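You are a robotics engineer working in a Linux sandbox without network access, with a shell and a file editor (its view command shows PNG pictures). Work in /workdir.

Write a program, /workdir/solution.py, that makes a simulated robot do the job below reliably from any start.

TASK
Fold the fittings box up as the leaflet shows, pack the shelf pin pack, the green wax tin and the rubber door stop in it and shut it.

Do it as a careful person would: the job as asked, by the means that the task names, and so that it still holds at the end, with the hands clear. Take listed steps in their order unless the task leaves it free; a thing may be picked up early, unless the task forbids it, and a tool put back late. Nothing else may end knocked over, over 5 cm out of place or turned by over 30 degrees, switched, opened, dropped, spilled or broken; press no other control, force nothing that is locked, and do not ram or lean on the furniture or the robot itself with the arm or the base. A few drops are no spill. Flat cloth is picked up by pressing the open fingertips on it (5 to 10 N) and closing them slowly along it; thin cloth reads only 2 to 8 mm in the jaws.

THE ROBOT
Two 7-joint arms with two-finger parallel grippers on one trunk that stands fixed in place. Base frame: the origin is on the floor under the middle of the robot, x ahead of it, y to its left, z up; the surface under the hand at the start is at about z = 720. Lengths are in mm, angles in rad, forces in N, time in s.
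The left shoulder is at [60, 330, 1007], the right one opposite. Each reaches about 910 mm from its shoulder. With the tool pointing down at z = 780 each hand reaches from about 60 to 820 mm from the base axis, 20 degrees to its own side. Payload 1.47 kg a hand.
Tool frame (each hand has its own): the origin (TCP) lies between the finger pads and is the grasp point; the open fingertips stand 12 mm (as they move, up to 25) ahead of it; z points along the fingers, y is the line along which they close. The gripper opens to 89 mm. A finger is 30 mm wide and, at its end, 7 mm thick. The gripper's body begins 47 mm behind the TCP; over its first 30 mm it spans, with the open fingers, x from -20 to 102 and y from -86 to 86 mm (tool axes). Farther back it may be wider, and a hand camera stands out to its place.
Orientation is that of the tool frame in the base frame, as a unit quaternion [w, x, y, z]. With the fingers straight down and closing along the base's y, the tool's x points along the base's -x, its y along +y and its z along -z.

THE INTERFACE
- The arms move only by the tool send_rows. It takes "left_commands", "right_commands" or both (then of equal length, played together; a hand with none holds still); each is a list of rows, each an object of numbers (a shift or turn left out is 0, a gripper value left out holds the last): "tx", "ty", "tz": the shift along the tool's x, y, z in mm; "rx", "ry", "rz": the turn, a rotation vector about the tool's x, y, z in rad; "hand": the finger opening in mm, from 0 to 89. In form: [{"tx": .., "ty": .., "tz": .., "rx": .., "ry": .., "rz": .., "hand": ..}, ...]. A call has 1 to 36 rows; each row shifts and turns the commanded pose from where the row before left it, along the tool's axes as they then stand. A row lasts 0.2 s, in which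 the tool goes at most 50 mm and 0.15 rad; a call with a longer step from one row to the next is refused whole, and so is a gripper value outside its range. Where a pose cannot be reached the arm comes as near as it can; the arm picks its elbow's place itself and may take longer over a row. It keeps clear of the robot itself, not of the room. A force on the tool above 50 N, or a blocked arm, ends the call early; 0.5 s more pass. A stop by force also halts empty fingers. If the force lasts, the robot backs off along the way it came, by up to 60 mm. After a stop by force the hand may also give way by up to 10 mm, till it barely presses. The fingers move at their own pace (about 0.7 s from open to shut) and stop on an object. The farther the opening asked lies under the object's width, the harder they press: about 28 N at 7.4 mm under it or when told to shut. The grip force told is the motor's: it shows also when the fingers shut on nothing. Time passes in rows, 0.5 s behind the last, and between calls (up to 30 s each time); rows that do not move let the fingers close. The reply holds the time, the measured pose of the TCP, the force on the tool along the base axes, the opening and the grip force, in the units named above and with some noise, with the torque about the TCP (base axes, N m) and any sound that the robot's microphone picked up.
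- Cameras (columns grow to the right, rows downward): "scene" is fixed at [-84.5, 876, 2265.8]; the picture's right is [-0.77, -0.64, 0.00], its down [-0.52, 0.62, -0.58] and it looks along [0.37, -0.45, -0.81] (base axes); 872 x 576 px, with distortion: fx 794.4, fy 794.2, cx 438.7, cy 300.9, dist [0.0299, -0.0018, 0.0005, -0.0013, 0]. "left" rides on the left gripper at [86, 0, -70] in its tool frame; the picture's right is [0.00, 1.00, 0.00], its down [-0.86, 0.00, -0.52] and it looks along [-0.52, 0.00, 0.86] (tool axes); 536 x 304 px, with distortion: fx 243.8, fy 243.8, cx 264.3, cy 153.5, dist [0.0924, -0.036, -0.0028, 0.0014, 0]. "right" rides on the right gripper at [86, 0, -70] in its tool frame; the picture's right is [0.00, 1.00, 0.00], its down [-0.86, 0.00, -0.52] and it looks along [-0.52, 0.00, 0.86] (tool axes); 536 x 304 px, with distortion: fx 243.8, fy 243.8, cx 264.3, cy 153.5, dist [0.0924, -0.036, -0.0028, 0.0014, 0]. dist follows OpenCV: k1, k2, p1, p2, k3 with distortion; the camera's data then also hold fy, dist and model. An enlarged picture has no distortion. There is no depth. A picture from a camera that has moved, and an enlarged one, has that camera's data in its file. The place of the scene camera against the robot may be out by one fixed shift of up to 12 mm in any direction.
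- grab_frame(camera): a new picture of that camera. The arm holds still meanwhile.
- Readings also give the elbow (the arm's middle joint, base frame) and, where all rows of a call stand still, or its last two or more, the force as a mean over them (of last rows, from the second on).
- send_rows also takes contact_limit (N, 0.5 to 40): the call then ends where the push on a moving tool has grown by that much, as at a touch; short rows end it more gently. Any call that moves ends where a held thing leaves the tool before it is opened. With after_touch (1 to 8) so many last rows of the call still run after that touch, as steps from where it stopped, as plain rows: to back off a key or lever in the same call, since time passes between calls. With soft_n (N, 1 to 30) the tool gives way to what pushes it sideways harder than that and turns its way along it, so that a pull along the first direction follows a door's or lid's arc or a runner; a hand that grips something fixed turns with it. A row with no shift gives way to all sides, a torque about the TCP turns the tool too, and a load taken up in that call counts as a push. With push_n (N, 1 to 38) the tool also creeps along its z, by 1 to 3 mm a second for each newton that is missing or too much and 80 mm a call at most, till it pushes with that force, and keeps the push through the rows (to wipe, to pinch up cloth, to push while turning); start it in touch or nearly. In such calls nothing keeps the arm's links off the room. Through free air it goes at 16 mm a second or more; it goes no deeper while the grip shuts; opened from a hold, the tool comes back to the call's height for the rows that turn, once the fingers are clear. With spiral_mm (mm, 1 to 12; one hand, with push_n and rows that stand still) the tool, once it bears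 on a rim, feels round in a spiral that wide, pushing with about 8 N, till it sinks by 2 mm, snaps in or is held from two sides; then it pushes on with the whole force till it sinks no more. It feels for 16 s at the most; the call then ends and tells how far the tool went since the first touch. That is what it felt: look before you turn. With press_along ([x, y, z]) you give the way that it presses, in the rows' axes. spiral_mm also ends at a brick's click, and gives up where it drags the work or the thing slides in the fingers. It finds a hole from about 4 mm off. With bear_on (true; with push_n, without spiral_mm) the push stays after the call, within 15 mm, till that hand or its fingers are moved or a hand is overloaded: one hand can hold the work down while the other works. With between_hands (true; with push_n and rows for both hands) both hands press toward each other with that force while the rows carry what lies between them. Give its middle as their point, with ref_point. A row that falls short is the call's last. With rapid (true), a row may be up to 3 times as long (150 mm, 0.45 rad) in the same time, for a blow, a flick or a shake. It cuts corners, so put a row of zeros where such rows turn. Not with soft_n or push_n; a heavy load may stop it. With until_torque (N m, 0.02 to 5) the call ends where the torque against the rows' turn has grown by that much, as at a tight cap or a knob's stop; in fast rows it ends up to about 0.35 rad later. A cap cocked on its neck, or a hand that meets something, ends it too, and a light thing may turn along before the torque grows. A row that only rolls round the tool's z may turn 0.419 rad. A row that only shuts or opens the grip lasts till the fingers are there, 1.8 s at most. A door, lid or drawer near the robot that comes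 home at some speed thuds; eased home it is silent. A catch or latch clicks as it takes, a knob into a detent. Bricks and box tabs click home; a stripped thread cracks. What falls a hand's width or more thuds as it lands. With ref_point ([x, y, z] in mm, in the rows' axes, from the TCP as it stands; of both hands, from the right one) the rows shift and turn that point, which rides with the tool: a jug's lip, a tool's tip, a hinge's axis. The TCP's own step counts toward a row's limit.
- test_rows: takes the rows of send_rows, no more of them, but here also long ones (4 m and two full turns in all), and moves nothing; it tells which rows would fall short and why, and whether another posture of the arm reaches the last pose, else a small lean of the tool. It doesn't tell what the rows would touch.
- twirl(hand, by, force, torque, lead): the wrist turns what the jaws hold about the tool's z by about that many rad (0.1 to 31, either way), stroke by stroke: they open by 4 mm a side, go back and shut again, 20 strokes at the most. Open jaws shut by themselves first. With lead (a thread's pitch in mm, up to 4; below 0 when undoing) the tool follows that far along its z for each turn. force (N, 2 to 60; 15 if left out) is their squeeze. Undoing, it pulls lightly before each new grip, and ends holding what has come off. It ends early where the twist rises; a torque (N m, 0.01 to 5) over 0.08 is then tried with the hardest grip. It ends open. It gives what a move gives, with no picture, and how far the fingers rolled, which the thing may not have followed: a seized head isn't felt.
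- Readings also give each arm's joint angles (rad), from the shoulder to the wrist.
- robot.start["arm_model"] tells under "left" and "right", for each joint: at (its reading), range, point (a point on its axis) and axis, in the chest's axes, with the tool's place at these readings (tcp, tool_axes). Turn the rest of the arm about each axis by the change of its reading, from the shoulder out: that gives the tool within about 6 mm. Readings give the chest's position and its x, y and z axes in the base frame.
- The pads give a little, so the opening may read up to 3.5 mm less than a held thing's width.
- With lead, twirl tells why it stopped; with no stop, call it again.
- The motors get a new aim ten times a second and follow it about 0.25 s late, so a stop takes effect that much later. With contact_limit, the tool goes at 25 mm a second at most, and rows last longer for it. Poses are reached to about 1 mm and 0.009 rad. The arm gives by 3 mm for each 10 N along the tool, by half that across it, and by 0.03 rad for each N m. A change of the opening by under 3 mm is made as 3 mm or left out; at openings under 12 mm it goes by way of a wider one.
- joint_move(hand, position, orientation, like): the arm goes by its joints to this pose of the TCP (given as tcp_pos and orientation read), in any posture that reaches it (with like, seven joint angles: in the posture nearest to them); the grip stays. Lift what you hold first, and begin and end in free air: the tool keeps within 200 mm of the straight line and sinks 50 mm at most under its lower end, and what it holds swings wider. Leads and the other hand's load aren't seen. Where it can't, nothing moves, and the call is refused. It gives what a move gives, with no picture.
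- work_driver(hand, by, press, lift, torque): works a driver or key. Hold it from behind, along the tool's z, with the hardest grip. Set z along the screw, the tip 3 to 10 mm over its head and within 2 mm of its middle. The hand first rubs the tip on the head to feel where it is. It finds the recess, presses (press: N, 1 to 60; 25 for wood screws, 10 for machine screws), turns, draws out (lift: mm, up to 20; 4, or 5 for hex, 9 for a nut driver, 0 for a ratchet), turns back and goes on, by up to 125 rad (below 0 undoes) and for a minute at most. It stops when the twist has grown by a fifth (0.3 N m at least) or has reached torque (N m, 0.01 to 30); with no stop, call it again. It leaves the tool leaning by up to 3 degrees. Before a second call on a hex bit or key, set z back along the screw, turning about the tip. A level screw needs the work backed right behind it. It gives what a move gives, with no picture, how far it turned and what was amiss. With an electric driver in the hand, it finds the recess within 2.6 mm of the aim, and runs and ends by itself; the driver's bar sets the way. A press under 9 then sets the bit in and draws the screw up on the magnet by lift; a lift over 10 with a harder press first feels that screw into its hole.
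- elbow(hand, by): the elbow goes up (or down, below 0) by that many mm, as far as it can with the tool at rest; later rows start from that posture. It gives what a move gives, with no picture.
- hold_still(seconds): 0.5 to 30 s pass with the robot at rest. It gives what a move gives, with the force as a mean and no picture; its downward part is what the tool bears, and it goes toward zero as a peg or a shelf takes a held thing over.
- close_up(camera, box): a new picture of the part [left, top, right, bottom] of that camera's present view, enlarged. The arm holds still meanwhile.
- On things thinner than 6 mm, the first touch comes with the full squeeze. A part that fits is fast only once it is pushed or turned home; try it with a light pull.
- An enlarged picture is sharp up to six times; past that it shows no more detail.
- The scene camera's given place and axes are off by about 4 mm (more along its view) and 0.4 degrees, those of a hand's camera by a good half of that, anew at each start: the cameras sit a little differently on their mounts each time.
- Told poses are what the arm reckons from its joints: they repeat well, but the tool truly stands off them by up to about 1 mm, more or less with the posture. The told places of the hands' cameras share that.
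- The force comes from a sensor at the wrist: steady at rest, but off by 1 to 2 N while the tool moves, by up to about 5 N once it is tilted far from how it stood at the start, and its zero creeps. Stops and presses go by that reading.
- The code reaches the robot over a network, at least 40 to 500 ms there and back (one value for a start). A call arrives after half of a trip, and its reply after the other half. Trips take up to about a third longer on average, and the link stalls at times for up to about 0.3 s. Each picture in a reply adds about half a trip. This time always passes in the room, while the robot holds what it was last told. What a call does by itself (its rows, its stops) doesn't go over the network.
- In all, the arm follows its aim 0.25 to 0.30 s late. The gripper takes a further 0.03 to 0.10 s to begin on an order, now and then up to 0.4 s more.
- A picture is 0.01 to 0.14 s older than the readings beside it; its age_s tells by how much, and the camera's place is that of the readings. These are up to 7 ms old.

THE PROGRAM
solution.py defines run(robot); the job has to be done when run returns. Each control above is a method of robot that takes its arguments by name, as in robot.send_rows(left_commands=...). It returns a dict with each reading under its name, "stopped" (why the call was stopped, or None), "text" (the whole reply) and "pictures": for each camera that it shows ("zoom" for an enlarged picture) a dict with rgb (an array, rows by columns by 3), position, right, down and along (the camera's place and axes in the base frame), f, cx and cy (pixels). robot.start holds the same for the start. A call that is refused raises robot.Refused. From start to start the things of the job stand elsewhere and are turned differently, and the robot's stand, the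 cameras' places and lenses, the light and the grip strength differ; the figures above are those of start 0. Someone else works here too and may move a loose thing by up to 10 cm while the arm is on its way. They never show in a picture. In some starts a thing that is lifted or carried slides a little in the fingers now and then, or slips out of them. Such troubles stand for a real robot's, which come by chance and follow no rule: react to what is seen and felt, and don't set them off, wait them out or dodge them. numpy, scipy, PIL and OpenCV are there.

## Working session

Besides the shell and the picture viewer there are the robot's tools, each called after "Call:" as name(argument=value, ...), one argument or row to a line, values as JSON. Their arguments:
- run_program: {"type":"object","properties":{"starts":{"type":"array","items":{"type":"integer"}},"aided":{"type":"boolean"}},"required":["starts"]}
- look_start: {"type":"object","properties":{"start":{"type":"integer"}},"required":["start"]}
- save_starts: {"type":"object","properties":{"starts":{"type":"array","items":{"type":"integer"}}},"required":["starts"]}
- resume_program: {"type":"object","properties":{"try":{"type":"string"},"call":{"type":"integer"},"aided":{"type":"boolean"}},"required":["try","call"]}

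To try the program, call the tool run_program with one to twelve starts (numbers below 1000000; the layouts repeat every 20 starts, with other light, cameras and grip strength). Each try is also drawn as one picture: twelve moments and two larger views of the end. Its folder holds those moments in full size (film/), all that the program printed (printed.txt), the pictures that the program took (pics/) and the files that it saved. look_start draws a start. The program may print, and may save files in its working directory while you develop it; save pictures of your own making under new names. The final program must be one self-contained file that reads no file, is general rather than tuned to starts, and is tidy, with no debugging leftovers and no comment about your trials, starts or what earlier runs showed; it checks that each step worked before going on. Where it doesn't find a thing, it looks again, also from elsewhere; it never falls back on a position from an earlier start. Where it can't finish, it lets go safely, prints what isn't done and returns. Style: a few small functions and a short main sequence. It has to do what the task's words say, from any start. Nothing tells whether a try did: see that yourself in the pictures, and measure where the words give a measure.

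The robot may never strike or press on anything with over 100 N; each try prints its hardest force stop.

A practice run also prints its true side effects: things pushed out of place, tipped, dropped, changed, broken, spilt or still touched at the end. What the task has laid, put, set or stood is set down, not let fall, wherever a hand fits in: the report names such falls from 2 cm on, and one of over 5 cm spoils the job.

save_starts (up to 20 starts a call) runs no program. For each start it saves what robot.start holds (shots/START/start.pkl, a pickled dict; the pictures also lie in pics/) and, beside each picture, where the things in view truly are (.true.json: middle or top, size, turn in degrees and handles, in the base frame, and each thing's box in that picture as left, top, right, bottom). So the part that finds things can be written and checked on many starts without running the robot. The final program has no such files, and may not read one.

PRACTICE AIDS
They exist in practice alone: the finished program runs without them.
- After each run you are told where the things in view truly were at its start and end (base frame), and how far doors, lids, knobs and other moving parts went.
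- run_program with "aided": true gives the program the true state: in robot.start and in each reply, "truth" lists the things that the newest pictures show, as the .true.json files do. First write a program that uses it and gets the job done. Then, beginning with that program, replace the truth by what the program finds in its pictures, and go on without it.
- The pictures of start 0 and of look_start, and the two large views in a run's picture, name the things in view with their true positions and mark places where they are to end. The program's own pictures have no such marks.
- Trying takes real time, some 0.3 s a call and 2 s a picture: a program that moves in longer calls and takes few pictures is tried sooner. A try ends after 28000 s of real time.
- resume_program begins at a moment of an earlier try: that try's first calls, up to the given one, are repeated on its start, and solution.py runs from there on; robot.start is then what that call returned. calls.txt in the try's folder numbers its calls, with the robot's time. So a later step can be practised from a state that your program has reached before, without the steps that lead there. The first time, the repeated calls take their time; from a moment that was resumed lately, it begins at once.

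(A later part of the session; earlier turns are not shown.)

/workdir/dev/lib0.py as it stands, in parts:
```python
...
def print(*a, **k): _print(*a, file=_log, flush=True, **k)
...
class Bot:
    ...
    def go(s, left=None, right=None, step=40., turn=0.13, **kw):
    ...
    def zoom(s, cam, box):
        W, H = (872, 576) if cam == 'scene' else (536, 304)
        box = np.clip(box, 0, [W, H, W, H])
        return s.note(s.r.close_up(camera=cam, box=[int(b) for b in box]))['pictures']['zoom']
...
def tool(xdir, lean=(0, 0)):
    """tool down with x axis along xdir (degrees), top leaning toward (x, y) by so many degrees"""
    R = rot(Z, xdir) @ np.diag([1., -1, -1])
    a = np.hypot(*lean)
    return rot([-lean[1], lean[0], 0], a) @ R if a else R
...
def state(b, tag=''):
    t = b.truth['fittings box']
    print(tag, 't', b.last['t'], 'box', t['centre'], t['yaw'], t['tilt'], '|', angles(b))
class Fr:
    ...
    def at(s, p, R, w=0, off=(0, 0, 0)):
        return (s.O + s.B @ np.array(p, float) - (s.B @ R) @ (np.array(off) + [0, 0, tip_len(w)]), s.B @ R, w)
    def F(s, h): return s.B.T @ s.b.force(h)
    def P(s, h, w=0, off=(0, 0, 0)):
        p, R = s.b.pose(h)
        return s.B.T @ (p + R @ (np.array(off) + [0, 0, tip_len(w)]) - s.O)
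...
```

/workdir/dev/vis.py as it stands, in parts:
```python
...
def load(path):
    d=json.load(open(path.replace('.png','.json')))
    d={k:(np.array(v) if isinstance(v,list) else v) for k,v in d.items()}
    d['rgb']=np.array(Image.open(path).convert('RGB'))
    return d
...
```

```bash
cd /workdir && cat dev/e6.py && cat dev/vis.py && cat dev/kin.py && cat runs/014_start1/log.txt
```

```text
def run(robot):
    b = Bot(robot)
    b.zoom('scene', [270, 290, 660, 560])
    b.go(left=[([430, 250, 1000], None)])
    f = Fr(b, [538, -134.7], -156.6)
    h = 'right'
    sh = f.B.T @ (np.array([60, -330, 0]) - [430, -180, 0]); sh /= np.linalg.norm(sh)
    def pose(beta, w, d, press, z=3):
        R = tool(-90, (-beta, 0))
        return f.at(np.array([101.5 - d - 7, 0, z - press]) + sh * press * 0.5, R, w, (0, w / 2 + 7, 0))
    def rep(tag):
        w = b.last['right_opening']
        print(tag, 'w', w, 'grip', b.last['right_grasp_force'], 'in', f.P(h, w, (0, w / 2, 0)), 'out', f.P(h, w, (0, -w / 2, 0)), 'F', f.F(h), 'M', f.B.T @ b.last['right_moment'] * 10, end=''); state(b)
    b.go(right=[pose(-2.5, 72, 20, 0, 60)])
    b.go(right=[pose(-2.5, 72, 20, 0, 8)]); rep('above')
    for pr in (0, 3, 6):
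        b.go(right=[pose(-2.5, 72, 20, pr)], step=3); rep(pr)
    b.go(right=[pose(-2.5, 66, 17, 6)] * 3); rep('close')
    b.go(right=[pose(-2.5, 60, 12, 6)] * 3); rep('close')
    for beta, w, d in [(1, 60, 12), (4, 57, 10), (8, 57, 10), (12, 54, 8), (16, 54, 8), (20, 50, 6), (25, 47, 4), (30, 44, 3)]:
        b.go(right=[pose(beta, w, d, 6)], turn=0.03); rep(beta)
    b.zoom('scene', [270, 290, 660, 560])
    b.grab('right')
import numpy as np, json, cv2
from PIL import Image
def load(path):
    d=json.load(open(path.replace('.png','.json')))
    d={k:(np.array(v) if isinstance(v,list) else v) for k,v in d.items()}
    d['rgb']=np.array(Image.open(path).convert('RGB'))
    return d
def proj(c,P):
    P=np.asarray(P,float)-c['position']
    z=P@c['along']; x=P@c['right']/z; y=P@c['down']/z
    if 'dist' in c:
        k1,k2,p1,p2,k3=c['dist']; r2=x*x+y*y
        s=1+k1*r2+k2*r2*r2+k3*r2**3
        x,y=x*s+2*p1*x*y+p2*(r2+2*x*x), y*s+p1*(r2+2*y*y)+2*p2*x*y
        z=np.where(r2>2.2,-1,z)
    u=np.stack([c['f']*x+c['cx'], c.get('fy',c['f'])*y+c['cy']],-1)
    u[z<=0]=-1e4
    return u
def rect(c,o,ex,ey,xr,yr,s):
    xs=np.arange(xr[0],xr[1],1/s); ys=np.arange(yr[0],yr[1],1/s)
    P=np.array(o)+xs[None,:,None]*np.array(ex)+ys[:,None,None]*np.array(ey)
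    u=proj(c,P).astype(np.float32)
    return cv2.remap(c['rgb'],u[...,0],u[...,1],cv2.INTER_CUBIC)
import numpy as np
from scipy.spatial.transform import Rotation as Rot
P0=np.array([[0,0,0],[0,0,0],[0,0,293],[52.5,0,293],[-25,0,635.5],[-25,0,635.5],[-101,0,732.5]],float)
TCP0=np.array([-101,0,882.35]); T0=np.diag([-1.,-1,1])
LO=np.array([-3.054,-2.024,-3.054,-0.052,-3.054,-1.658,-3.054]); HI=np.array([3.054,2.059,3.054,3.159,3.054,3.106,3.054])
def rz(a): c,s=np.cos(a),np.sin(a); return np.array([[c,-s,0],[s,c,0],[0,0,1]])
def ry(a): c,s=np.cos(a),np.sin(a); return np.array([[c,0,s],[0,1,0],[-s,0,c]])
def fk(h,q):
    sg=-1 if h=='left' else 1
    p=np.array([60,-330.*sg,1007]); R=np.eye(3); pts=[]; ax=[]; Rs=[]
    prev=np.zeros(3)
    for i in range(7):
        p=p+R@(P0[i]-prev); prev=P0[i]
        pts.append(p); ax.append(R[:,1] if i%2 else sg*R[:,2])
        R=R@(ry(q[i]) if i%2 else rz(sg*q[i])); Rs.append(R)
    return p+R@(TCP0-prev), R@T0, np.array(pts), np.array(ax), Rs
def jac(h,q):
    p,R,pts,ax,_=fk(h,q)
    return p,R,np.r_[np.cross(ax,p-pts).T/300,ax.T]
def ik(h,p1,R1,q0,n=60):
    q=np.array(q0,float)
    for i in range(n):
        p,R,J=jac(h,q)
        e=np.r_[(p1-p)/300,Rot.from_matrix(R1@R.T).as_rotvec()]
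        if np.linalg.norm(e)<1e-4: break
        e*=min(1,0.4/np.linalg.norm(e))
        q=np.clip(q+J.T@np.linalg.solve(J@J.T+1e-4*np.eye(6),e),LO,HI)
    p,R,J=jac(h,q)
    return q,np.linalg.norm(p1-p),np.degrees(np.linalg.norm(Rot.from_matrix(R1@R.T).as_rotvec()))
if __name__=='__main__':
    print(fk('left',[0.552,0.915,0.293,1.365,-0.298,0.901,-3.035])[:2])
    print(fk('right',[2.135,-0.312,-1.873,2.66,-0.675,0.482,-2.683])[:3])
above w 72.1 grip 0.1 in [81.7  0.4  7. ] out [153.7   0.5   3.9] F [ 0.6  0.1 -0.2] M [0.1 0.7 0. ] t 5.1 box [538.0, -135.0, 722.0] -157.0 0 | 
0 w 72.4 grip 1.2 in [81.  -0.   3.9] out [153.3   0.3   1. ] F [0.7 0.4 5.1] M [-0.6 -1.8  0.4] t 6.2 box [538.0, -135.0, 722.0] -157.0 0 | 
3 w 73.5 grip 4.5 in [80.7  0.   3.8] out [154.1   0.4   0.8] F [ 1.5  0.5 10.9] M [-0.8 -2.5  0.4] t 7.3 box [538.0, -135.0, 721.0] -157.0 0 | 
6 w 75.2 grip 8.7 in [80.6 -0.   3.7] out [155.8   0.3   0.4] F [ 3.1  0.1 19. ] M [ 0.1 -2.5  2.9] t 9.0 box [538.0, -135.0, 721.0] -157.0 0 | 
close w 68.2 grip 8.0 in [84.7  0.2  3.5] out [152.8   0.3   1. ] F [ 4.4 -0.2 20.3] M [ 0.4 -4.7 -0.2] t 10.2 box [535.0, -136.0, 721.0] -156.0 0 | 
close w 63.3 grip 6.8 in [88.8  0.2  3.5] out [152.    0.2   0.4] F [ 4.   0.1 18.7] M [-0.2 -4.3 -0.3] t 11.7 box [535.0, -136.0, 721.0] -157.0 0 | 
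STOP stopped in row 1 (right hand): the held thing left the tool; the commanded pose is now the measured one
1 w 59.8 grip 0.3 in [89.8  0.2  3.6] out [149.5   0.3   1.4] F [ 1.3 -0.2  3. ] M [ 0.1  0.7 -0.2] t 12.9 box [536.0, -136.0, 721.0] -157.0 0 | 
STOP stopped in row 4 (right hand): the held thing left the tool; the commanded pose is now the measured one
4 w 58.1 grip 0.1 in [89.3  0.1  2.3] out [147.3  -0.    5.4] F [0.6 0.5 2.4] M [-0.5  0.6  0.1] t 15.3 box [538.0, -135.0, 721.0] -157.0 0 | 
8 w 58.4 grip 1.9 in [89.8  0.4  1.8] out [147.7   0.1   9.1] F [-2.5 -0.1  6.5] M [0.3 2.  0.1] t 16.6 box [538.0, -135.0, 721.0] -157.0 0 | 
12 w 54.9 grip 2.0 in [91.6  0.   1.4] out [145.4  -0.   12.3] F [-3.2  0.3  5.6] M [ 0.1  1.2 -0.1] t 17.9 box [536.0, -136.0, 721.0] -157.0 0 | 
16 w 54.9 grip 1.5 in [92.9 -0.2  0.7] out [145.8  -0.2  15.6] F [-2.2 -0.5  4.4] M [ 0.1  1.2 -0.2] t 19.1 box [534.0, -136.0, 721.0] -157.0 0 | 
20 w 50.4 grip 0.5 in [96.3 -0.1  0.2] out [143.7  -0.   17.4] F [-2.1 -0.1  3.4] M [ 0.2 -0.5 -0.3] t 20.4 box [532.0, -137.0, 721.0] -156.0 0 | 
25 w 47.2 grip 0.7 in [98.8  0.   0.3] out [141.6   0.1  20.1] F [-1.4  0.1  2.7] M [ 0.5 -0.1  0.2] t 21.7 box [530.0, -137.0, 721.0] -156.0 0 | 
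30 w 45.1 grip 0.1 in [100.   -0.3   0.1] out [138.9  -0.4  22.9] F [-0.9 -0.4  2.9] M [0.4 0.1 0.1] t 23.0 box [529.0, -138.0, 721.0] -156.0 0 | 
```

View /workdir/start0/pics/000_scene.png

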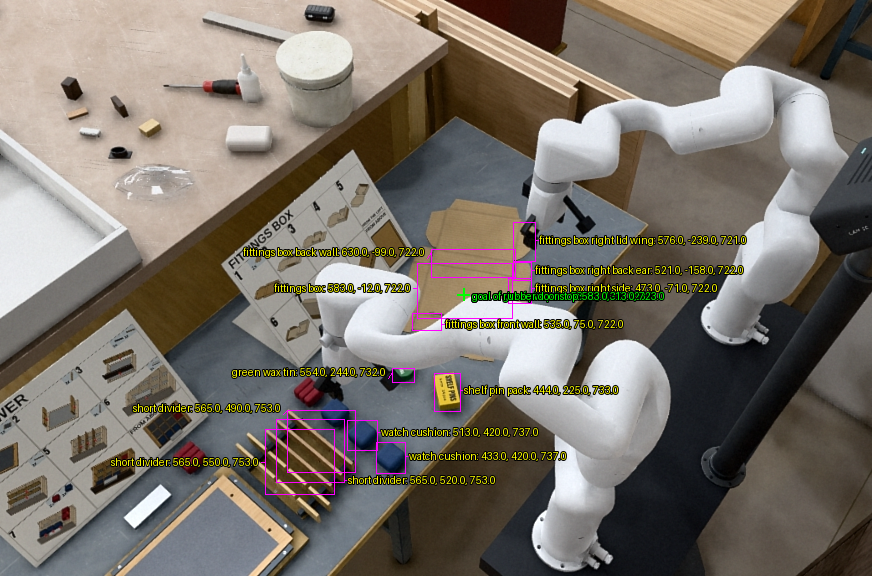

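View /workdir/view/blank.png

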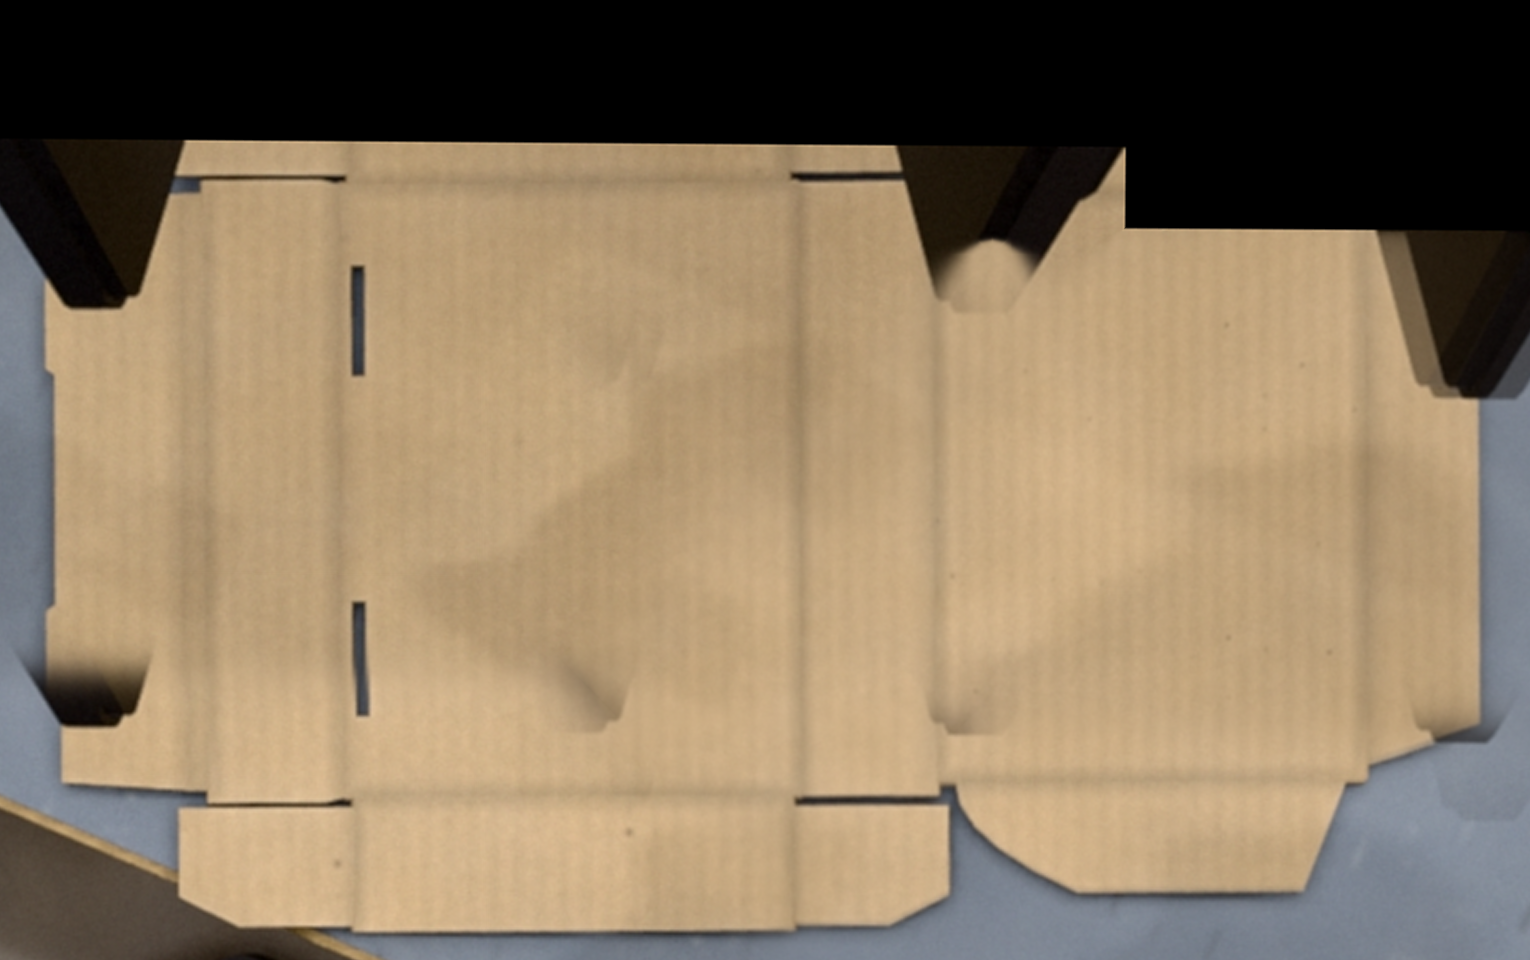

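```bash
cd /workdir && ls runs/002_start1 runs/002_start1/pics runs/003_start1/pics pics shots/1 shots/1/pics; python3 -c "
import json
d=json.load(open('shots/1/pics/000_scene.true.json'))
for t in (d if isinstance(d,list) else d.get('things',d)): print(t)
"
```

```text
pics:

runs/002_start1:
calls.txt
film
film.png
pics
printed.txt
solution.py

runs/002_start1/pics:
000_left.json
000_left.png
000_right.json
000_right.png
000_scene.json
000_scene.png
001_zoom.json
001_zoom.png
002_zoom.json
002_zoom.png
003_zoom.json
003_zoom.png
004_zoom.json
004_zoom.png
005_zoom.json
005_zoom.png
006_zoom.json
006_zoom.png
007_zoom.json
007_zoom.png
008_zoom.json
008_zoom.png

runs/003_start1/pics:
000_left.json
000_left.png
000_right.json
000_right.png
000_scene.json
000_scene.png
003_right.json
003_right.png
004_scene.json
004_scene.png
006_zoom.json
006_zoom.png
008_zoom.json
008_zoom.png
010_zoom.json
010_zoom.png
013_zoom.json
013_zoom.png
015_zoom.json
015_zoom.png
017_zoom.json
017_zoom.png
020_right.json
020_right.png
021_scene.json
021_scene.png
022_zoom.json
022_zoom.png
023_zoom.json
023_zoom.png
024_zoom.json
024_zoom.png
025_zoom.json
025_zoom.png
026_zoom.json
026_zoom.png

shots/1:
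pics
start.pkl

shots/1/pics:
000_left.json
000_left.png
000_left.true.json
000_right.json
000_right.png
000_right.true.json
000_scene.json
000_scene.png
000_scene.true.json
{'name': 'fittings box', 'centre': [538.0, -135.0, 722.0], 'size': [203.0, 153.0, 3.0], 'yaw': -157.0, 'tilt': 0, 'foot_top_z': [720.0, 723.0], 'box': [323, 327, 509, 447]}
{'name': 'shelf pin pack', 'centre': [634.0, 244.0, 733.0], 'size': [75.0, 45.0, 26.0], 'yaw': 9.0, 'tilt': 0, 'foot_top_z': [720.0, 746.0], 'box': [371, 225, 419, 257]}
{'name': 'fittings box inside', 'top': [539.0, -136.0, 723.0], 'size': [176.0, 116.0], 'yaw': -157.0}
{'name': 'green wax tin', 'centre': [458.0, 93.0, 732.0], 'size': [49.0, 49.0, 24.0], 'yaw': -17.0, 'tilt': 0, 'foot_top_z': [720.0, 744.0], 'box': [303, 288, 335, 317]}
{'name': 'rubber door stop', 'centre': [559.0, 119.0, 735.0], 'size': [41.0, 41.0, 30.0], 'yaw': -4.0, 'tilt': 0, 'foot_top_z': [720.0, 750.0], 'box': [363, 268, 389, 294]}
{'name': 'fittings box right side', 'centre': [424.0, -184.0, 722.0], 'moves': 'turns', 'axis': [-0.4, 0.92, 0.0], 'pivot': [445.0, -175.0, 722.0], 'now': -0.0, 'shut_open': [90.0, 0.0], 'box': [296, 390, 399, 466]}
{'name': 'fittings box inner wall', 'centre': [478.0, 3.0, 722.0], 'handles': [[472.0, 16.0, 722.0]], 'moves': 'turns', 'axis': [0.92, 0.4, 0.0], 'pivot': [487.0, -17.0, 722.0], 'now': 0.0, 'shut_open': [90.0, 0.0], 'box': [285, 304, 406, 372]}
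{'name': 'watch cushion', 'centre': [433.0, 370.0, 737.0], 'size': [48.0, 48.0, 34.0], 'yaw': -90.0, 'tilt': 0, 'foot_top_z': [720.0, 754.0], 'box': [255, 215, 285, 241]}
{'name': 'fittings box right front ear', 'centre': [384.0, -91.0, 722.0], 'handles': [[379.0, -69.0, 722.0]], 'moves': 'turns', 'axis': [0.92, 0.4, 0.0], 'pivot': [394.0, -117.0, 722.0], 'now': -0.0, 'shut_open': [90.0, 0.0], 'box': [279, 372, 322, 406]}
{'name': 'fittings box right back ear', 'centre': [464.0, -275.0, 722.0], 'handles': [[475.0, -290.0, 722.0]], 'moves': 'turns', 'axis': [-0.92, -0.4, 0.0], 'pivot': [453.0, -252.0, 722.0], 'now': 0.0, 'shut_open': [90.0, 0.0], 'box': [372, 446, 427, 484]}
{'name': 'watch cushion', 'centre': [513.0, 370.0, 737.0], 'size': [48.0, 48.0, 34.0], 'yaw': -90.0, 'tilt': 0, 'foot_top_z': [720.0, 754.0], 'box': [298, 208, 327, 234]}
{'name': 'fittings box wall top', 'centre': [488.0, -20.0, 722.0], 'moves': 'turns', 'axis': [0.92, 0.4, 0.0], 'pivot': [490.0, -23.0, 722.0], 'now': 0.0, 'shut_open': [90.0, 0.0], 'box': [302, 314, 409, 374]}
{'name': 'fittings box front wall', 'centre': [498.0, -44.0, 722.0], 'moves': 'turns', 'axis': [0.92, 0.4, 0.0], 'pivot': [508.0, -64.0, 722.0], 'now': -0.0, 'shut_open': [90.0, 0.0], 'box': [302, 315, 431, 390]}
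{'name': 'fittings box back wall', 'centre': [577.0, -226.0, 722.0], 'moves': 'turns', 'axis': [-0.92, -0.4, 0.0], 'pivot': [568.0, -205.0, 722.0], 'now': -0.1, 'shut_open': [90.0, 0.0], 'box': [400, 372, 536, 467]}
{'name': 'watch cushion', 'centre': [593.0, 370.0, 737.0], 'size': [48.0, 48.0, 34.0], 'yaw': -90.0, 'tilt': 0, 'foot_top_z': [720.0, 754.0], 'box': [339, 201, 368, 227]}
{'name': 'fittings box left front ear', 'centre': [611.0, 8.0, 722.0], 'handles': [[594.0, 25.0, 722.0]], 'moves': 'turns', 'axis': [0.92, 0.4, 0.0], 'pivot': [623.0, -18.0, 722.0], 'now': -0.0, 'shut_open': [90.0, 0.0], 'box': [408, 304, 452, 328]}
```

```bash
cd /workdir && python3 -c "
from PIL import Image
import glob
fs=sorted(glob.glob('runs/002_start1/pics/00*_zoom.png'))
for f in fs: print(f, Image.open(f).size)
ims=[Image.open(f).resize((436,288)) for f in fs]
W=Image.new('RGB',(436*4,288*2))
for i,m in enumerate(ims): W.paste(m,((i%4)*436,(i//4)*288))
W.save('view/z.png')
"
```

```text
runs/002_start1/pics/001_zoom.png (872, 577)
runs/002_start1/pics/002_zoom.png (872, 577)
runs/002_start1/pics/003_zoom.png (872, 577)
runs/002_start1/pics/004_zoom.png (872, 577)
runs/002_start1/pics/005_zoom.png (872, 577)
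runs/002_start1/pics/006_zoom.png (872, 577)
runs/002_start1/pics/007_zoom.png (872, 577)
runs/002_start1/pics/008_zoom.png (872, 577)
```

View /workdir/view/z.png

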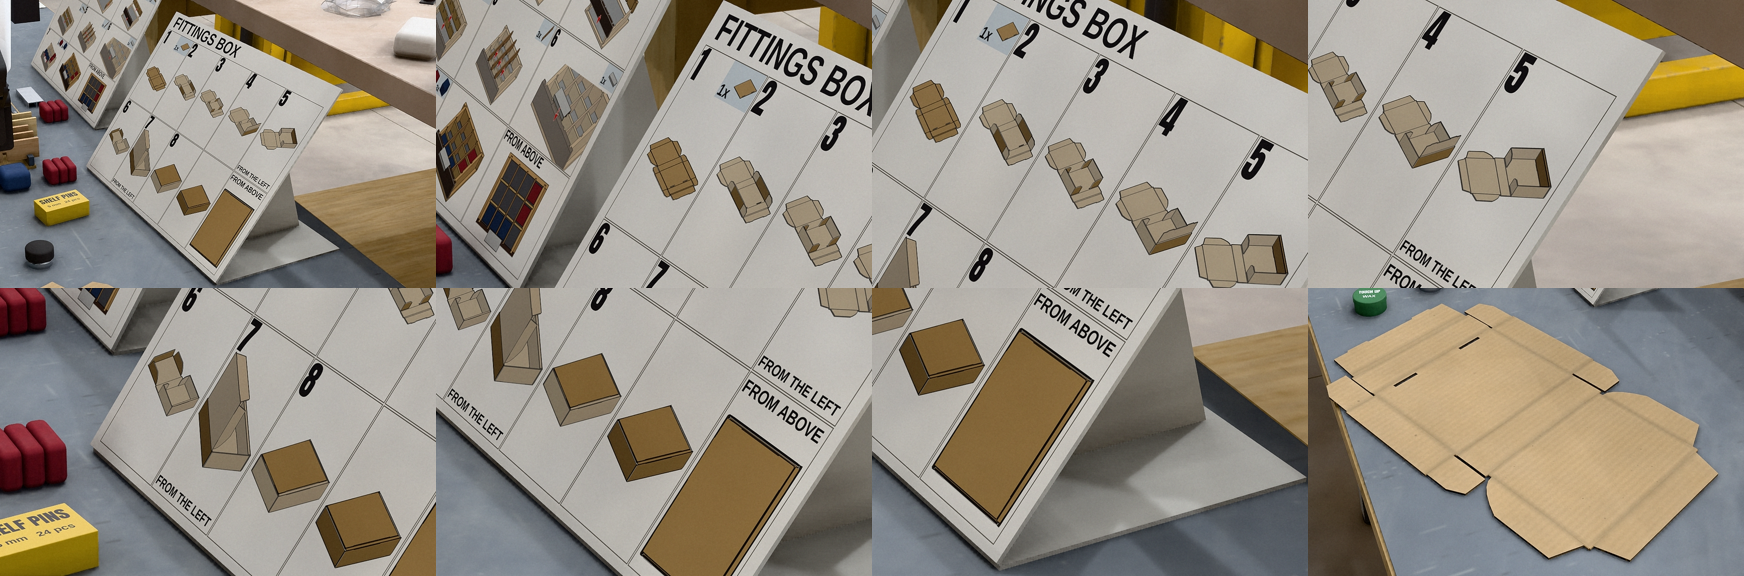

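View /workdir/view/g1.png

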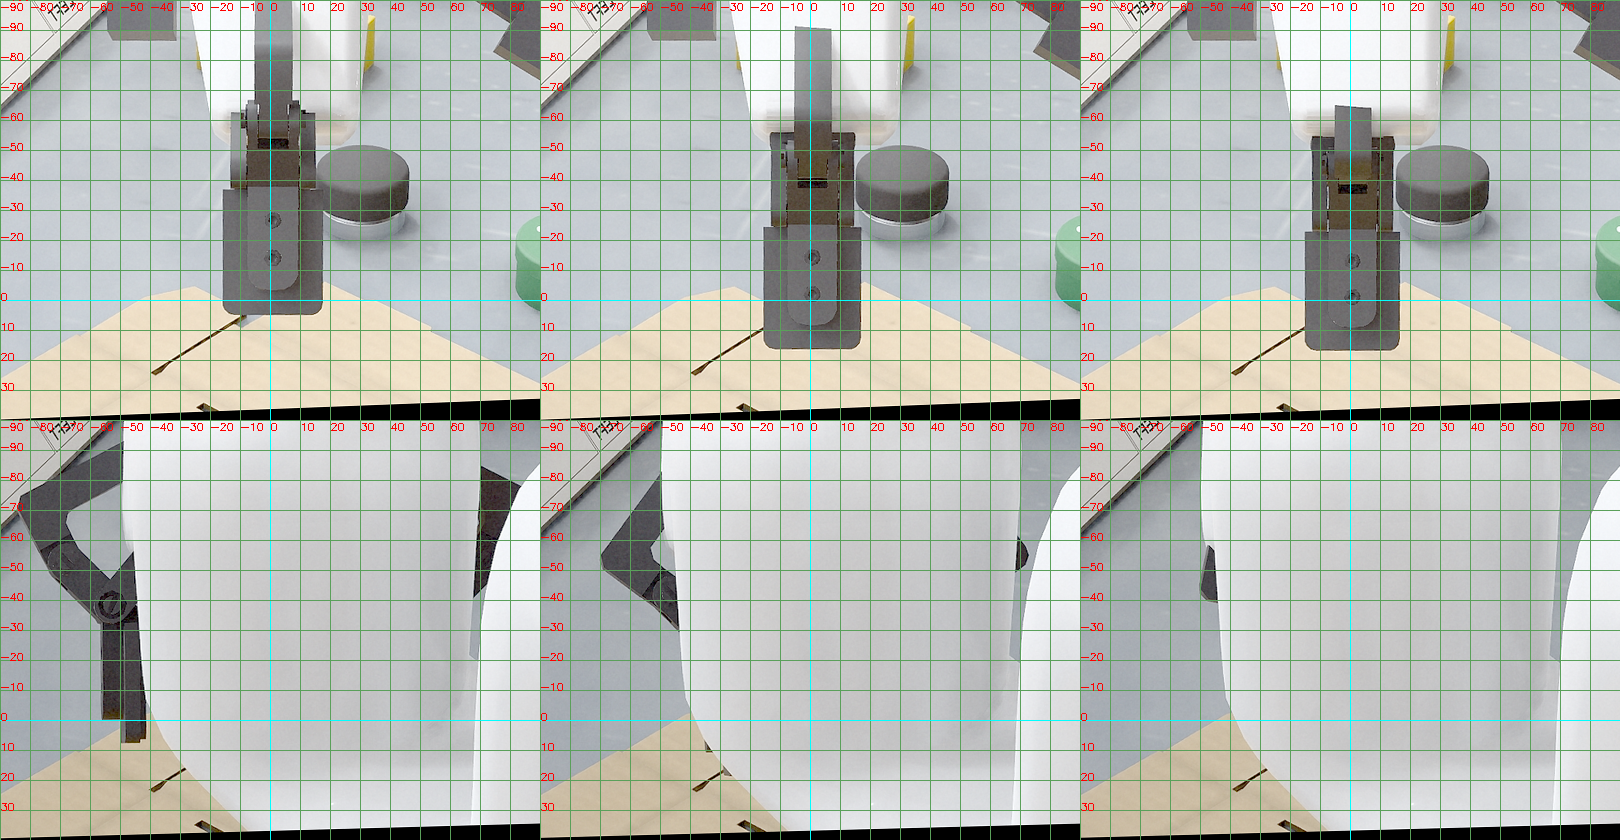

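View /workdir/view/tops.png

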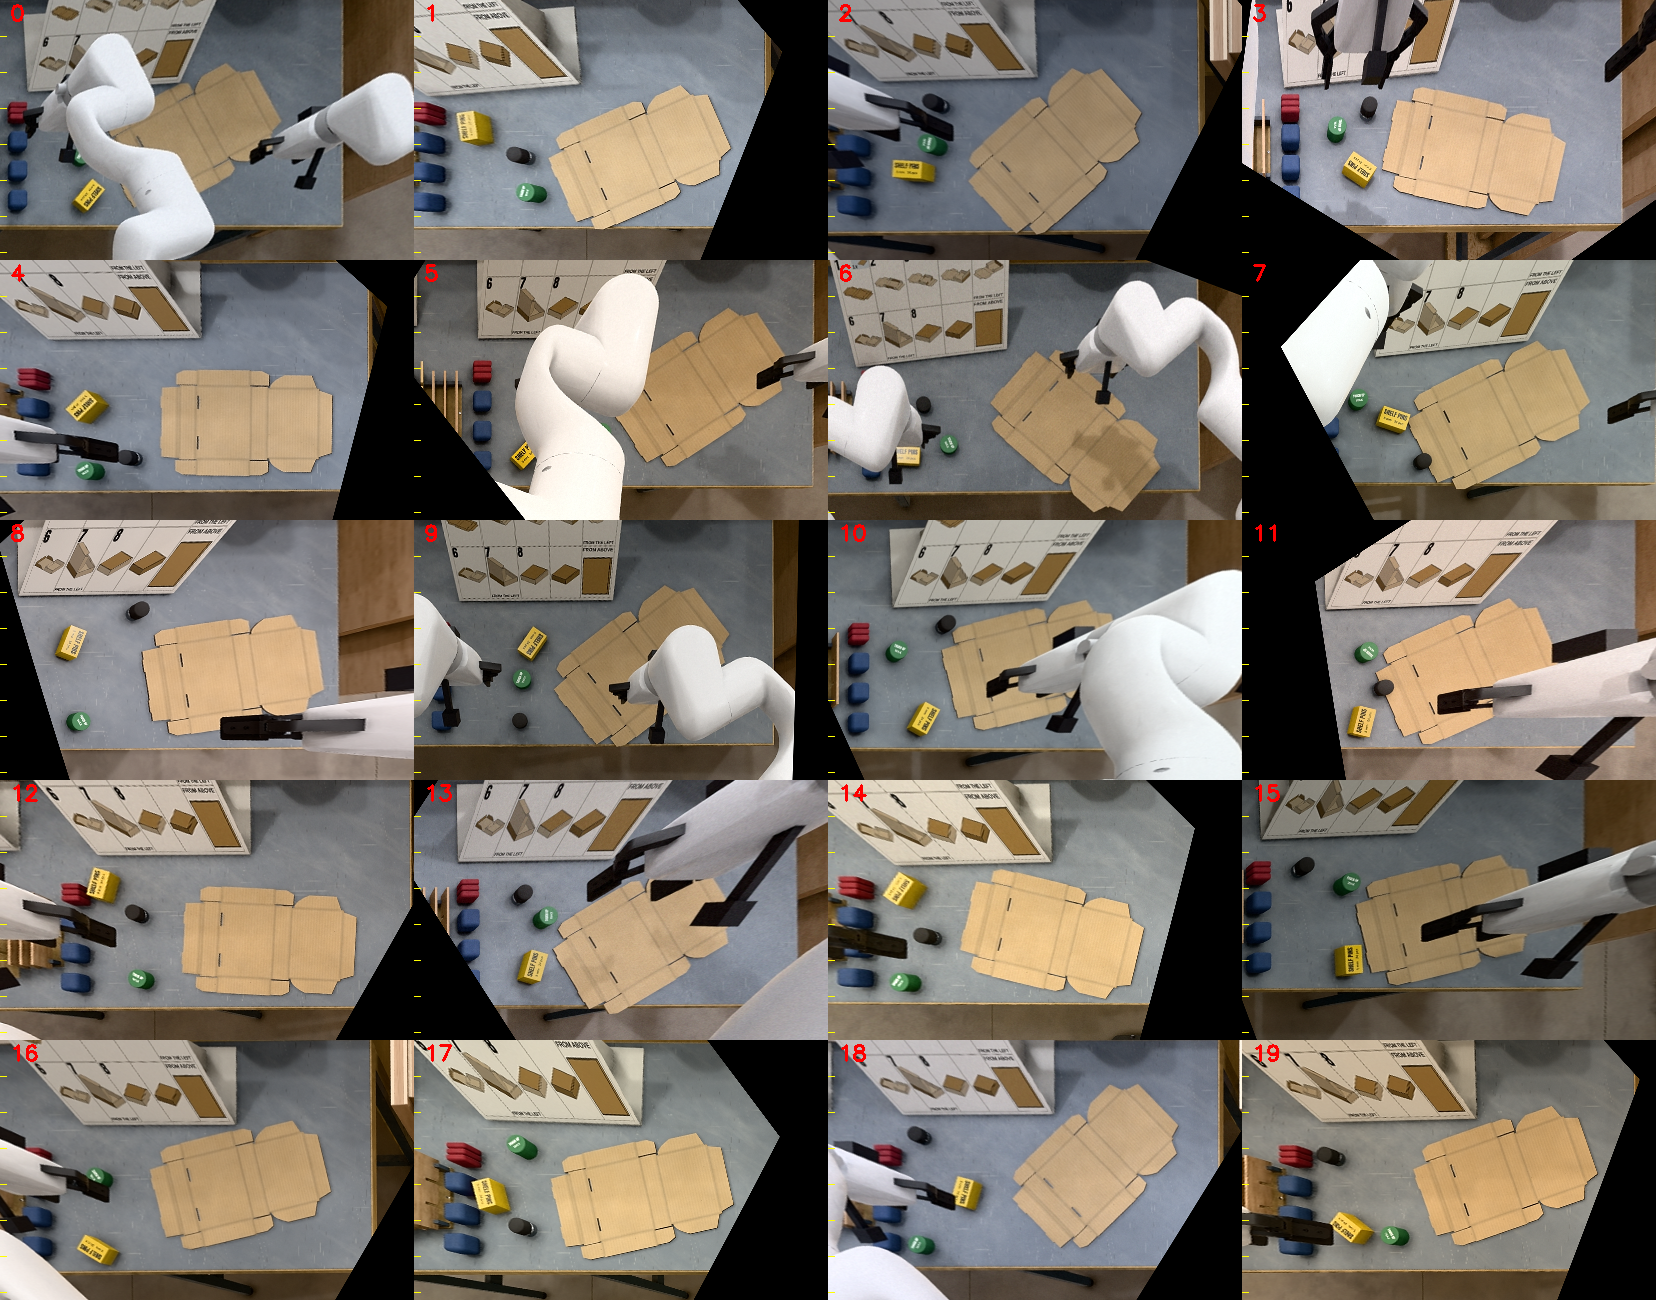

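```bash
cd /workdir && python3 -c "
import json,glob
for s in range(20):
    T={}
    for f in glob.glob(f'shots/{s}/pics/*.true.json'):
        d=json.load(open(f))
        for t in (d if isinstance(d,list) else d.get('things',d)): T[t['name']]=t
    g=lambda n:(T[n]['centre'][:2],T[n].get('yaw')) if n in T else None
    print(s,g('fittings box'),T.get('fittings box',{}).get('size'),g('shelf pin pack'),g('green wax tin'),g('rubber door stop'),[ (n,t['centre']) for n,t in T.items() if 'leaf' in n])
"; cat dev/e3.py dev/e4.py
```

```text
0 ([583.0, -12.0], -151.0) [203.0, 153.0, 3.0] ([444.0, 225.0], 140.0) ([554.0, 244.0], -27.0) ([631.0, 231.0], -100.0) []
1 ([538.0, -135.0], -157.0) [203.0, 153.0, 3.0] ([634.0, 244.0], 9.0) ([458.0, 93.0], -17.0) ([559.0, 119.0], -4.0) []
2 ([546.0, -156.0], -138.0) [203.0, 153.0, 3.0] ([526.0, 167.0], -94.0) ([596.0, 117.0], 168.0) ([706.0, 105.0], 51.0) []
3 ([575.0, -118.0], 167.0) [203.0, 153.0, 3.0] ([508.0, 137.0], 55.0) ([618.0, 196.0], 175.0) ([671.0, 111.0], 129.0) []
4 ([555.0, -185.0], 179.0) [203.0, 153.0, 3.0] ([597.0, 177.0], 134.0) ([422.0, 172.0], -60.0) ([457.0, 62.0], 137.0) []
5 ([606.0, -271.0], -147.0) [203.0, 153.0, 3.0] ([453.0, 151.0], -44.0) ([508.0, -48.0], 109.0) ([540.0, 103.0], -31.0) []
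6 ([570.0, -200.0], 138.0) [203.0, 153.0, 3.0] ([466.0, 224.0], -94.0) ([495.0, 107.0], -157.0) ([605.0, 175.0], 129.0) []
7 ([529.0, -193.0], -154.0) [203.0, 153.0, 3.0] ([536.0, 47.0], -108.0) ([590.0, 141.0], -83.0) ([423.0, -34.0], 11.0) []
8 ([563.0, -130.0], -172.0) [203.0, 153.0, 3.0] ([653.0, 256.0], 158.0) ([443.0, 236.0], -152.0) ([737.0, 77.0], -144.0) []
9 ([549.0, -128.0], -142.0) [203.0, 153.0, 3.0] ([640.0, 123.0], 145.0) ([544.0, 151.0], -22.0) ([432.0, 158.0], -147.0) []
10 ([585.0, -53.0], -166.0) [203.0, 153.0, 3.0] ([443.0, 193.0], 151.0) ([627.0, 265.0], -112.0) ([700.0, 134.0], -113.0) []
11 ([555.0, -116.0], -156.0) [203.0, 153.0, 3.0] ([438.0, 127.0], -14.0) ([625.0, 112.0], 50.0) ([528.0, 71.0], 77.0) []
12 ([550.0, -233.0], 177.0) [203.0, 153.0, 3.0] ([697.0, 147.0], -16.0) ([442.0, 46.0], -117.0) ([620.0, 56.0], 173.0) []
13 ([526.0, -115.0], -149.0) [203.0, 153.0, 3.0] ([468.0, 147.0], -16.0) ([601.0, 111.0], -1.0) ([663.0, 174.0], 178.0) []
14 ([567.0, -125.0], 167.0) [203.0, 153.0, 3.0] ([667.0, 194.0], 146.0) ([421.0, 196.0], -36.0) ([545.0, 135.0], 40.0) []
15 ([592.0, -46.0], -167.0) [203.0, 153.0, 3.0] ([488.0, 175.0], 3.0) ([695.0, 179.0], -108.0) ([739.0, 300.0], 87.0) []
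16 ([592.0, -165.0], -167.0) [203.0, 153.0, 3.0] ([422.0, 158.0], 59.0) ([619.0, 153.0], -142.0) ([621.0, 244.0], -33.0) []
17 ([563.0, -133.0], -167.0) [203.0, 153.0, 3.0] ([563.0, 199.0], -165.0) ([697.0, 119.0], -55.0) ([479.0, 114.0], 163.0) []
18 ([608.0, -254.0], -136.0) [203.0, 153.0, 3.0] ([568.0, 54.0], 164.0) ([425.0, 180.0], -28.0) ([728.0, 185.0], -152.0) []
19 ([608.0, -225.0], -161.0) [203.0, 153.0, 3.0] ([480.0, 125.0], 52.0) ([459.0, 9.0], -151.0) ([673.0, 178.0], -117.0) []
def run(robot):
    b = Bot(robot)
    O, B = np.array([538, -134.7, 720]), rot(Z, -156.6)
    def at(p, R, w=0, off=(0, 0, 0)): 
        return (O + B @ np.array(p, float) - (B @ R) @ (np.array(off) + [0, 0, tip_len(w)]), B @ R, w)
    def F(h): return B.T @ b.force(h)
    def P(h, w=0, off=(0, 0, 0)):
        p, R = b.pose(h)
        return B.T @ (p + R @ (np.array(off) + [0, 0, tip_len(w)]) - O)
    RL = tool(-70, (0, 0))
    b.go(left=[at([-20, -20, 100], RL)], right=[at([170, 0, 100], tool(-90))])
    b.go(left=[at([-20, -20, 15], RL)])
    b.zoom('scene', [270, 290, 660, 560])
    r = b.go(left=[at([-20, -20, -3], RL)], contact_limit=3, step=2)
    r = b.go(left=[(None, None)] * 5, push_n=25, bear_on=True)
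    print(P('left'), F('left'))
    for RR, w, off in [(tool(-90, (-3, 0)), 0, (0, 7, 0)), (tool(-90, (6, 0)), 45, (0, -22.5, 0))]:
      for pen in (2.5, 5):
        b.go(right=[at([152, 0, 40], RR, w, off)])
        b.go(right=[at([152, 0, 6], RR, w, off)])
        b.go(right=[at([152, 0, -4], RR, w, off)], contact_limit=1.5, step=1)
        print('down', P('right', w, off), F('right'))
        z = P('right', w, off)[2] + 0.7
        b.go(right=[at([152, 0, z], RR, w, off)], step=1)
        print('up', P('right', w, off), F('right'))
        b.go(right=[at([138, 0, z], RR, w, off)], contact_limit=1.5, step=1)
        x = P('right', w, off)[0]
        print('touch', P('right', w, off), F('right'))
        b.go(right=[at([x - pen, 0, z], RR, w, off)], step=1)
        print('press', P('right', w, off), F('right'), F('left')); state(b)
        for a in [3, 6, 9, 12, 16, 20, 30]:
            c, s = np.cos(np.radians(a)), np.sin(np.radians(a))
            b.go(right=[at([x - pen - 45.5 * (1 - c), 0, z + 45.5 * s], RR, w, off)], step=1.5)
            print(a, P('right', w, off), F('right'), F('left'), end=' '); state(b)
            if a > 8 and b.truth['fittings box right side']['now'] < 4: break
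        b.zoom('scene', [270, 290, 660, 560])
        if b.truth['fittings box right side']['now'] > 10: break
      if b.truth['fittings box right side']['now'] > 10: break
    b.go(right=[at([170, 0, 30], RR, w, off)])
    state(b)
    b.note(robot.hold_still(seconds=5)); state(b)
def run(robot):
    b = Bot(robot)
    b.zoom('scene', [270, 290, 660, 560])
    b.go(left=[([430, 250, 1000], None)])
    f0, f = Fr(b, [538, -134.7], -156.6), Fr(b, [480, -150], 180)
    drag(b, 'right', f0, f, [0, 50], tool(-45))
    b.zoom('scene', [230, 290, 660, 570])
    f = Fr(b)
    RL = tool(-70, (0, -10))
    RR = tool(0, (25, 0))
    off = (-15.5, 0, 0)
    b.go(right=[f.at([160, 0, 60], RR, 0, off)])
    b.go(left=[f.at([-10, -20, 100], RL), f.at([-10, -20, 15], RL)], right=[f.at([160, 0, 60], RR, 0, off), f.at([160, 0, -15], RR, 0, off)])
    b.go(left=[f.at([-10, -20, -3], RL)], contact_limit=3, step=2)
    b.go(left=[(None, None)] * 5, push_n=15, bear_on=True)
    state(b)
    f = Fr(b)
    for a in [-5, 0, 3, 6, 9, 12, 16, 20, 25, 30, 40, 50, 60, 70]:
        c, s = np.cos(np.radians(a)), np.sin(np.radians(a))
        b.go(right=[f.at([101.5 + 45.5 * c + 1.5 * s, 0, 1.5 + 45.5 * s - 1.5 * c], RR, 0, (-15.5, 0, -12))], step=3)
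        print(a, f.P('right', 0, (-15.5, 0, -12)), f.F('right'), f.F('left'), end=' '); state(b)
    b.zoom('scene', [230, 290, 660, 570])
    for a in [60, 50, 40, 30, 20]:
        c, s = np.cos(np.radians(a)), np.sin(np.radians(a))
        b.go(right=[f.at([101.5 + 45.5 * c + 1.5 * s, 0, 1.5 + 45.5 * s - 1.5 * c], RR, 0, (-15.5, 0, -12))], step=3)
        print(a, f.P('right', 0, (-15.5, 0, -12)), f.F('right'), f.F('left'), end=' '); state(b)
    b.go(right=[f.at([165, 0, 20], RR, 0, off)]); state(b)
    b.note(robot.hold_still(seconds=5)); state(b)
    b.note(robot.hold_still(seconds=20)); state(b)
```

```bash
cd /workdir && cat > dev/e7.py <<'EOF'
def run(robot):
    b = Bot(robot)
    b.zoom('scene', [270, 290, 660, 560])
    f = Fr(b, [538, -134.7], -156.6)
    RL = tool(-70, (0, -8))
    b.go(left=[f.at([-20, -10, 100], RL)], right=[f.at([170, 0, 100], tool(-90))])
    b.go(left=[f.at([-20, -10, 15], RL)])
    b.go(left=[f.at([-20, -10, -3], RL)], contact_limit=3, step=2)
    b.go(left=[(None, None)] * 5, push_n=36, bear_on=True)
    print(f.P('left'), f.F('left')); state(b)
    h = 'right'
    for RR, w, off in [(tool(-90, (4, 0)), 70, (0, -35, 0)), (tool(-90, (-2, 0)), 0, (0, 7, 0))]:
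        def rep(tag): print(tag, f.P(h, w, off), f.F(h), '| L', f.P('left'), f.F('left'), end=' '); state(b)
        b.go(right=[f.at([153, 0, 40], RR, w, off)])
        b.go(right=[f.at([153, 0, 6], RR, w, off)]); rep('above')
        b.go(right=[f.at([153, 0, -2], RR, w, off)], step=2); rep('down')
        z = -2
        for x in (147, 143, 139, 135):
            b.go(right=[f.at([x, 0, z], RR, w, off)] * 2, step=2); rep(x)
        pen = 147 - x
        for a in [4, 8, 12, 16, 22, 30, 40, 50]:
            c, s = np.cos(np.radians(a)), np.sin(np.radians(a))
            b.go(right=[f.at([101.5 + (45.5 - pen) * c, 0, 1 + (45.5 - pen) * s], RR, w, off)], step=3); rep(a)
            if a > 10 and b.truth['fittings box right side']['now'] < 4: break
        b.zoom('scene', [270, 290, 660, 560])
        b.go(right=[f.at([160, 0, 30], RR, w, off)]); rep('off')
        if b.truth['fittings box right side']['now'] > 5: break
EOF
cat dev/lib0.py dev/e7.py > solution.py
```

```text
(no output)
```

Call:
run_program(
  starts=[1],
  aided=true,
)

```text
start 1: the program ran to its end; ended at 45 s after 38 calls; force stops 0; side effects: fb box is still touched; picture: runs/015_start1/film.png
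truly, at the start (base frame, mm): fittings box middle [538.0, -135.0, 722.0], turned -157.0 degrees; shelf pin pack middle [634.0, 244.0, 733.0], turned 9.0 degrees; fittings box inside top [539.0, -136.0, 723.0], turned -157.0 degrees; green wax tin middle [458.0, 93.0, 732.0], turned -17.0 degrees; rubber door stop middle [559.0, 119.0, 735.0], turned -4.0 degrees; fittings box right side middle [424.0, -184.0, 722.0], turned to -0.0 degrees (shut 90.0, open 0.0); fittings box inner wall middle [478.0, 3.0, 722.0], turned to 0.0 degrees (shut 90.0, open 0.0); watch cushion middle [433.0, 370.0, 737.0], turned -90.0 degrees; fittings box right front ear middle [384.0, -91.0, 722.0], turned to -0.0 degrees (shut 90.0, open 0.0); fittings box right back ear middle [464.0, -275.0, 722.0], turned to 0.0 degrees (shut 90.0, open 0.0); watch cushion middle [513.0, 370.0, 737.0], turned -90.0 degrees; fittings box wall top middle [488.0, -20.0, 722.0], turned to 0.0 degrees (shut 90.0, open 0.0); fittings box front wall middle [498.0, -44.0, 722.0], turned to -0.0 degrees (shut 90.0, open 0.0); fittings box back wall middle [577.0, -226.0, 722.0], turned to -0.1 degrees (shut 90.0, open 0.0); watch cushion middle [593.0, 370.0, 737.0], turned -90.0 degrees; fittings box left front ear middle [611.0, 8.0, 722.0], turned to -0.0 degrees (shut 90.0, open 0.0)
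truly, at the end (base frame, mm): fittings box middle [548.0, -142.0, 721.0], turned -157.0 degrees; shelf pin pack middle [634.0, 244.0, 733.0], turned 9.0 degrees; fittings box inside top [549.0, -144.0, 723.0], turned -157.0 degrees; green wax tin middle [458.0, 93.0, 732.0], turned -17.0 degrees; rubber door stop middle [559.0, 119.0, 735.0], turned -4.0 degrees; fittings box right side middle [435.0, -191.0, 728.0], turned to 16.1 degrees (shut 90.0, open 0.0); fittings box front wall middle [509.0, -51.0, 722.0], turned to 0.0 degrees (shut 90.0, open 0.0); fittings box left side middle [662.0, -93.0, 722.0], turned to 0.0 degrees (shut 90.0, open 0.0); fittings box right front ear middle [395.0, -97.0, 728.0], turned to 0.0 degrees (shut 90.0, open 0.0); fittings box wall top middle [499.0, -27.0, 722.0], turned to -0.0 degrees (shut 90.0, open 0.0); fittings box back wall middle [588.0, -233.0, 721.0], turned to 0.0 degrees (shut 90.0, open 0.0); fittings box right back ear middle [474.0, -281.0, 728.0], turned to 0.0 degrees (shut 90.0, open 0.0); fittings box left front ear middle [622.0, 1.0, 722.0], turned to 0.0 degrees (shut 90.0, open 0.0); fittings box inner wall middle [489.0, -4.0, 722.0], turned to -0.0 degrees (shut 90.0, open 0.0); fittings box left back ear middle [701.0, -183.0, 722.0], turned to 0.0 degrees (shut 90.0, open 0.0); fittings box lid middle [625.0, -319.0, 721.0], turned to -0.0 degrees (shut 90.0, open 0.0)
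truly, parts that move: fittings box right side turns from 90 (shut) to 0 (open) degrees: -0 at the start, -0 to 41.2 on the way, 16.1 at the end; fittings box inner wall turns from 90 (shut) to 0 (open) degrees: 0 at the start, 0 to 0 on the way, -0 at the end; fittings box right front ear turns from 90 (shut) to 0 (open) degrees: -0 at the start, -0 to -0 on the way, 0 at the end; fittings box right back ear turns from 90 (shut) to 0 (open) degrees: 0 at the start, 0 to 0 on the way, 0 at the end; fittings box wall top turns from 90 (shut) to 0 (open) degrees: 0 at the start, 0 to 0 on the way, -0 at the end; fittings box front wall turns from 90 (shut) to 0 (open) degrees: -0 at the start, -0 to -0 on the way, 0 at the end; fittings box back wall turns from 90 (shut) to 0 (open) degrees: -0.1 at the start, -0.1 to -0 on the way, 0 at the end; fittings box left front ear turns from 90 (shut) to 0 (open) degrees: -0 at the start, -0 to -0 on the way, 0 at the end
```

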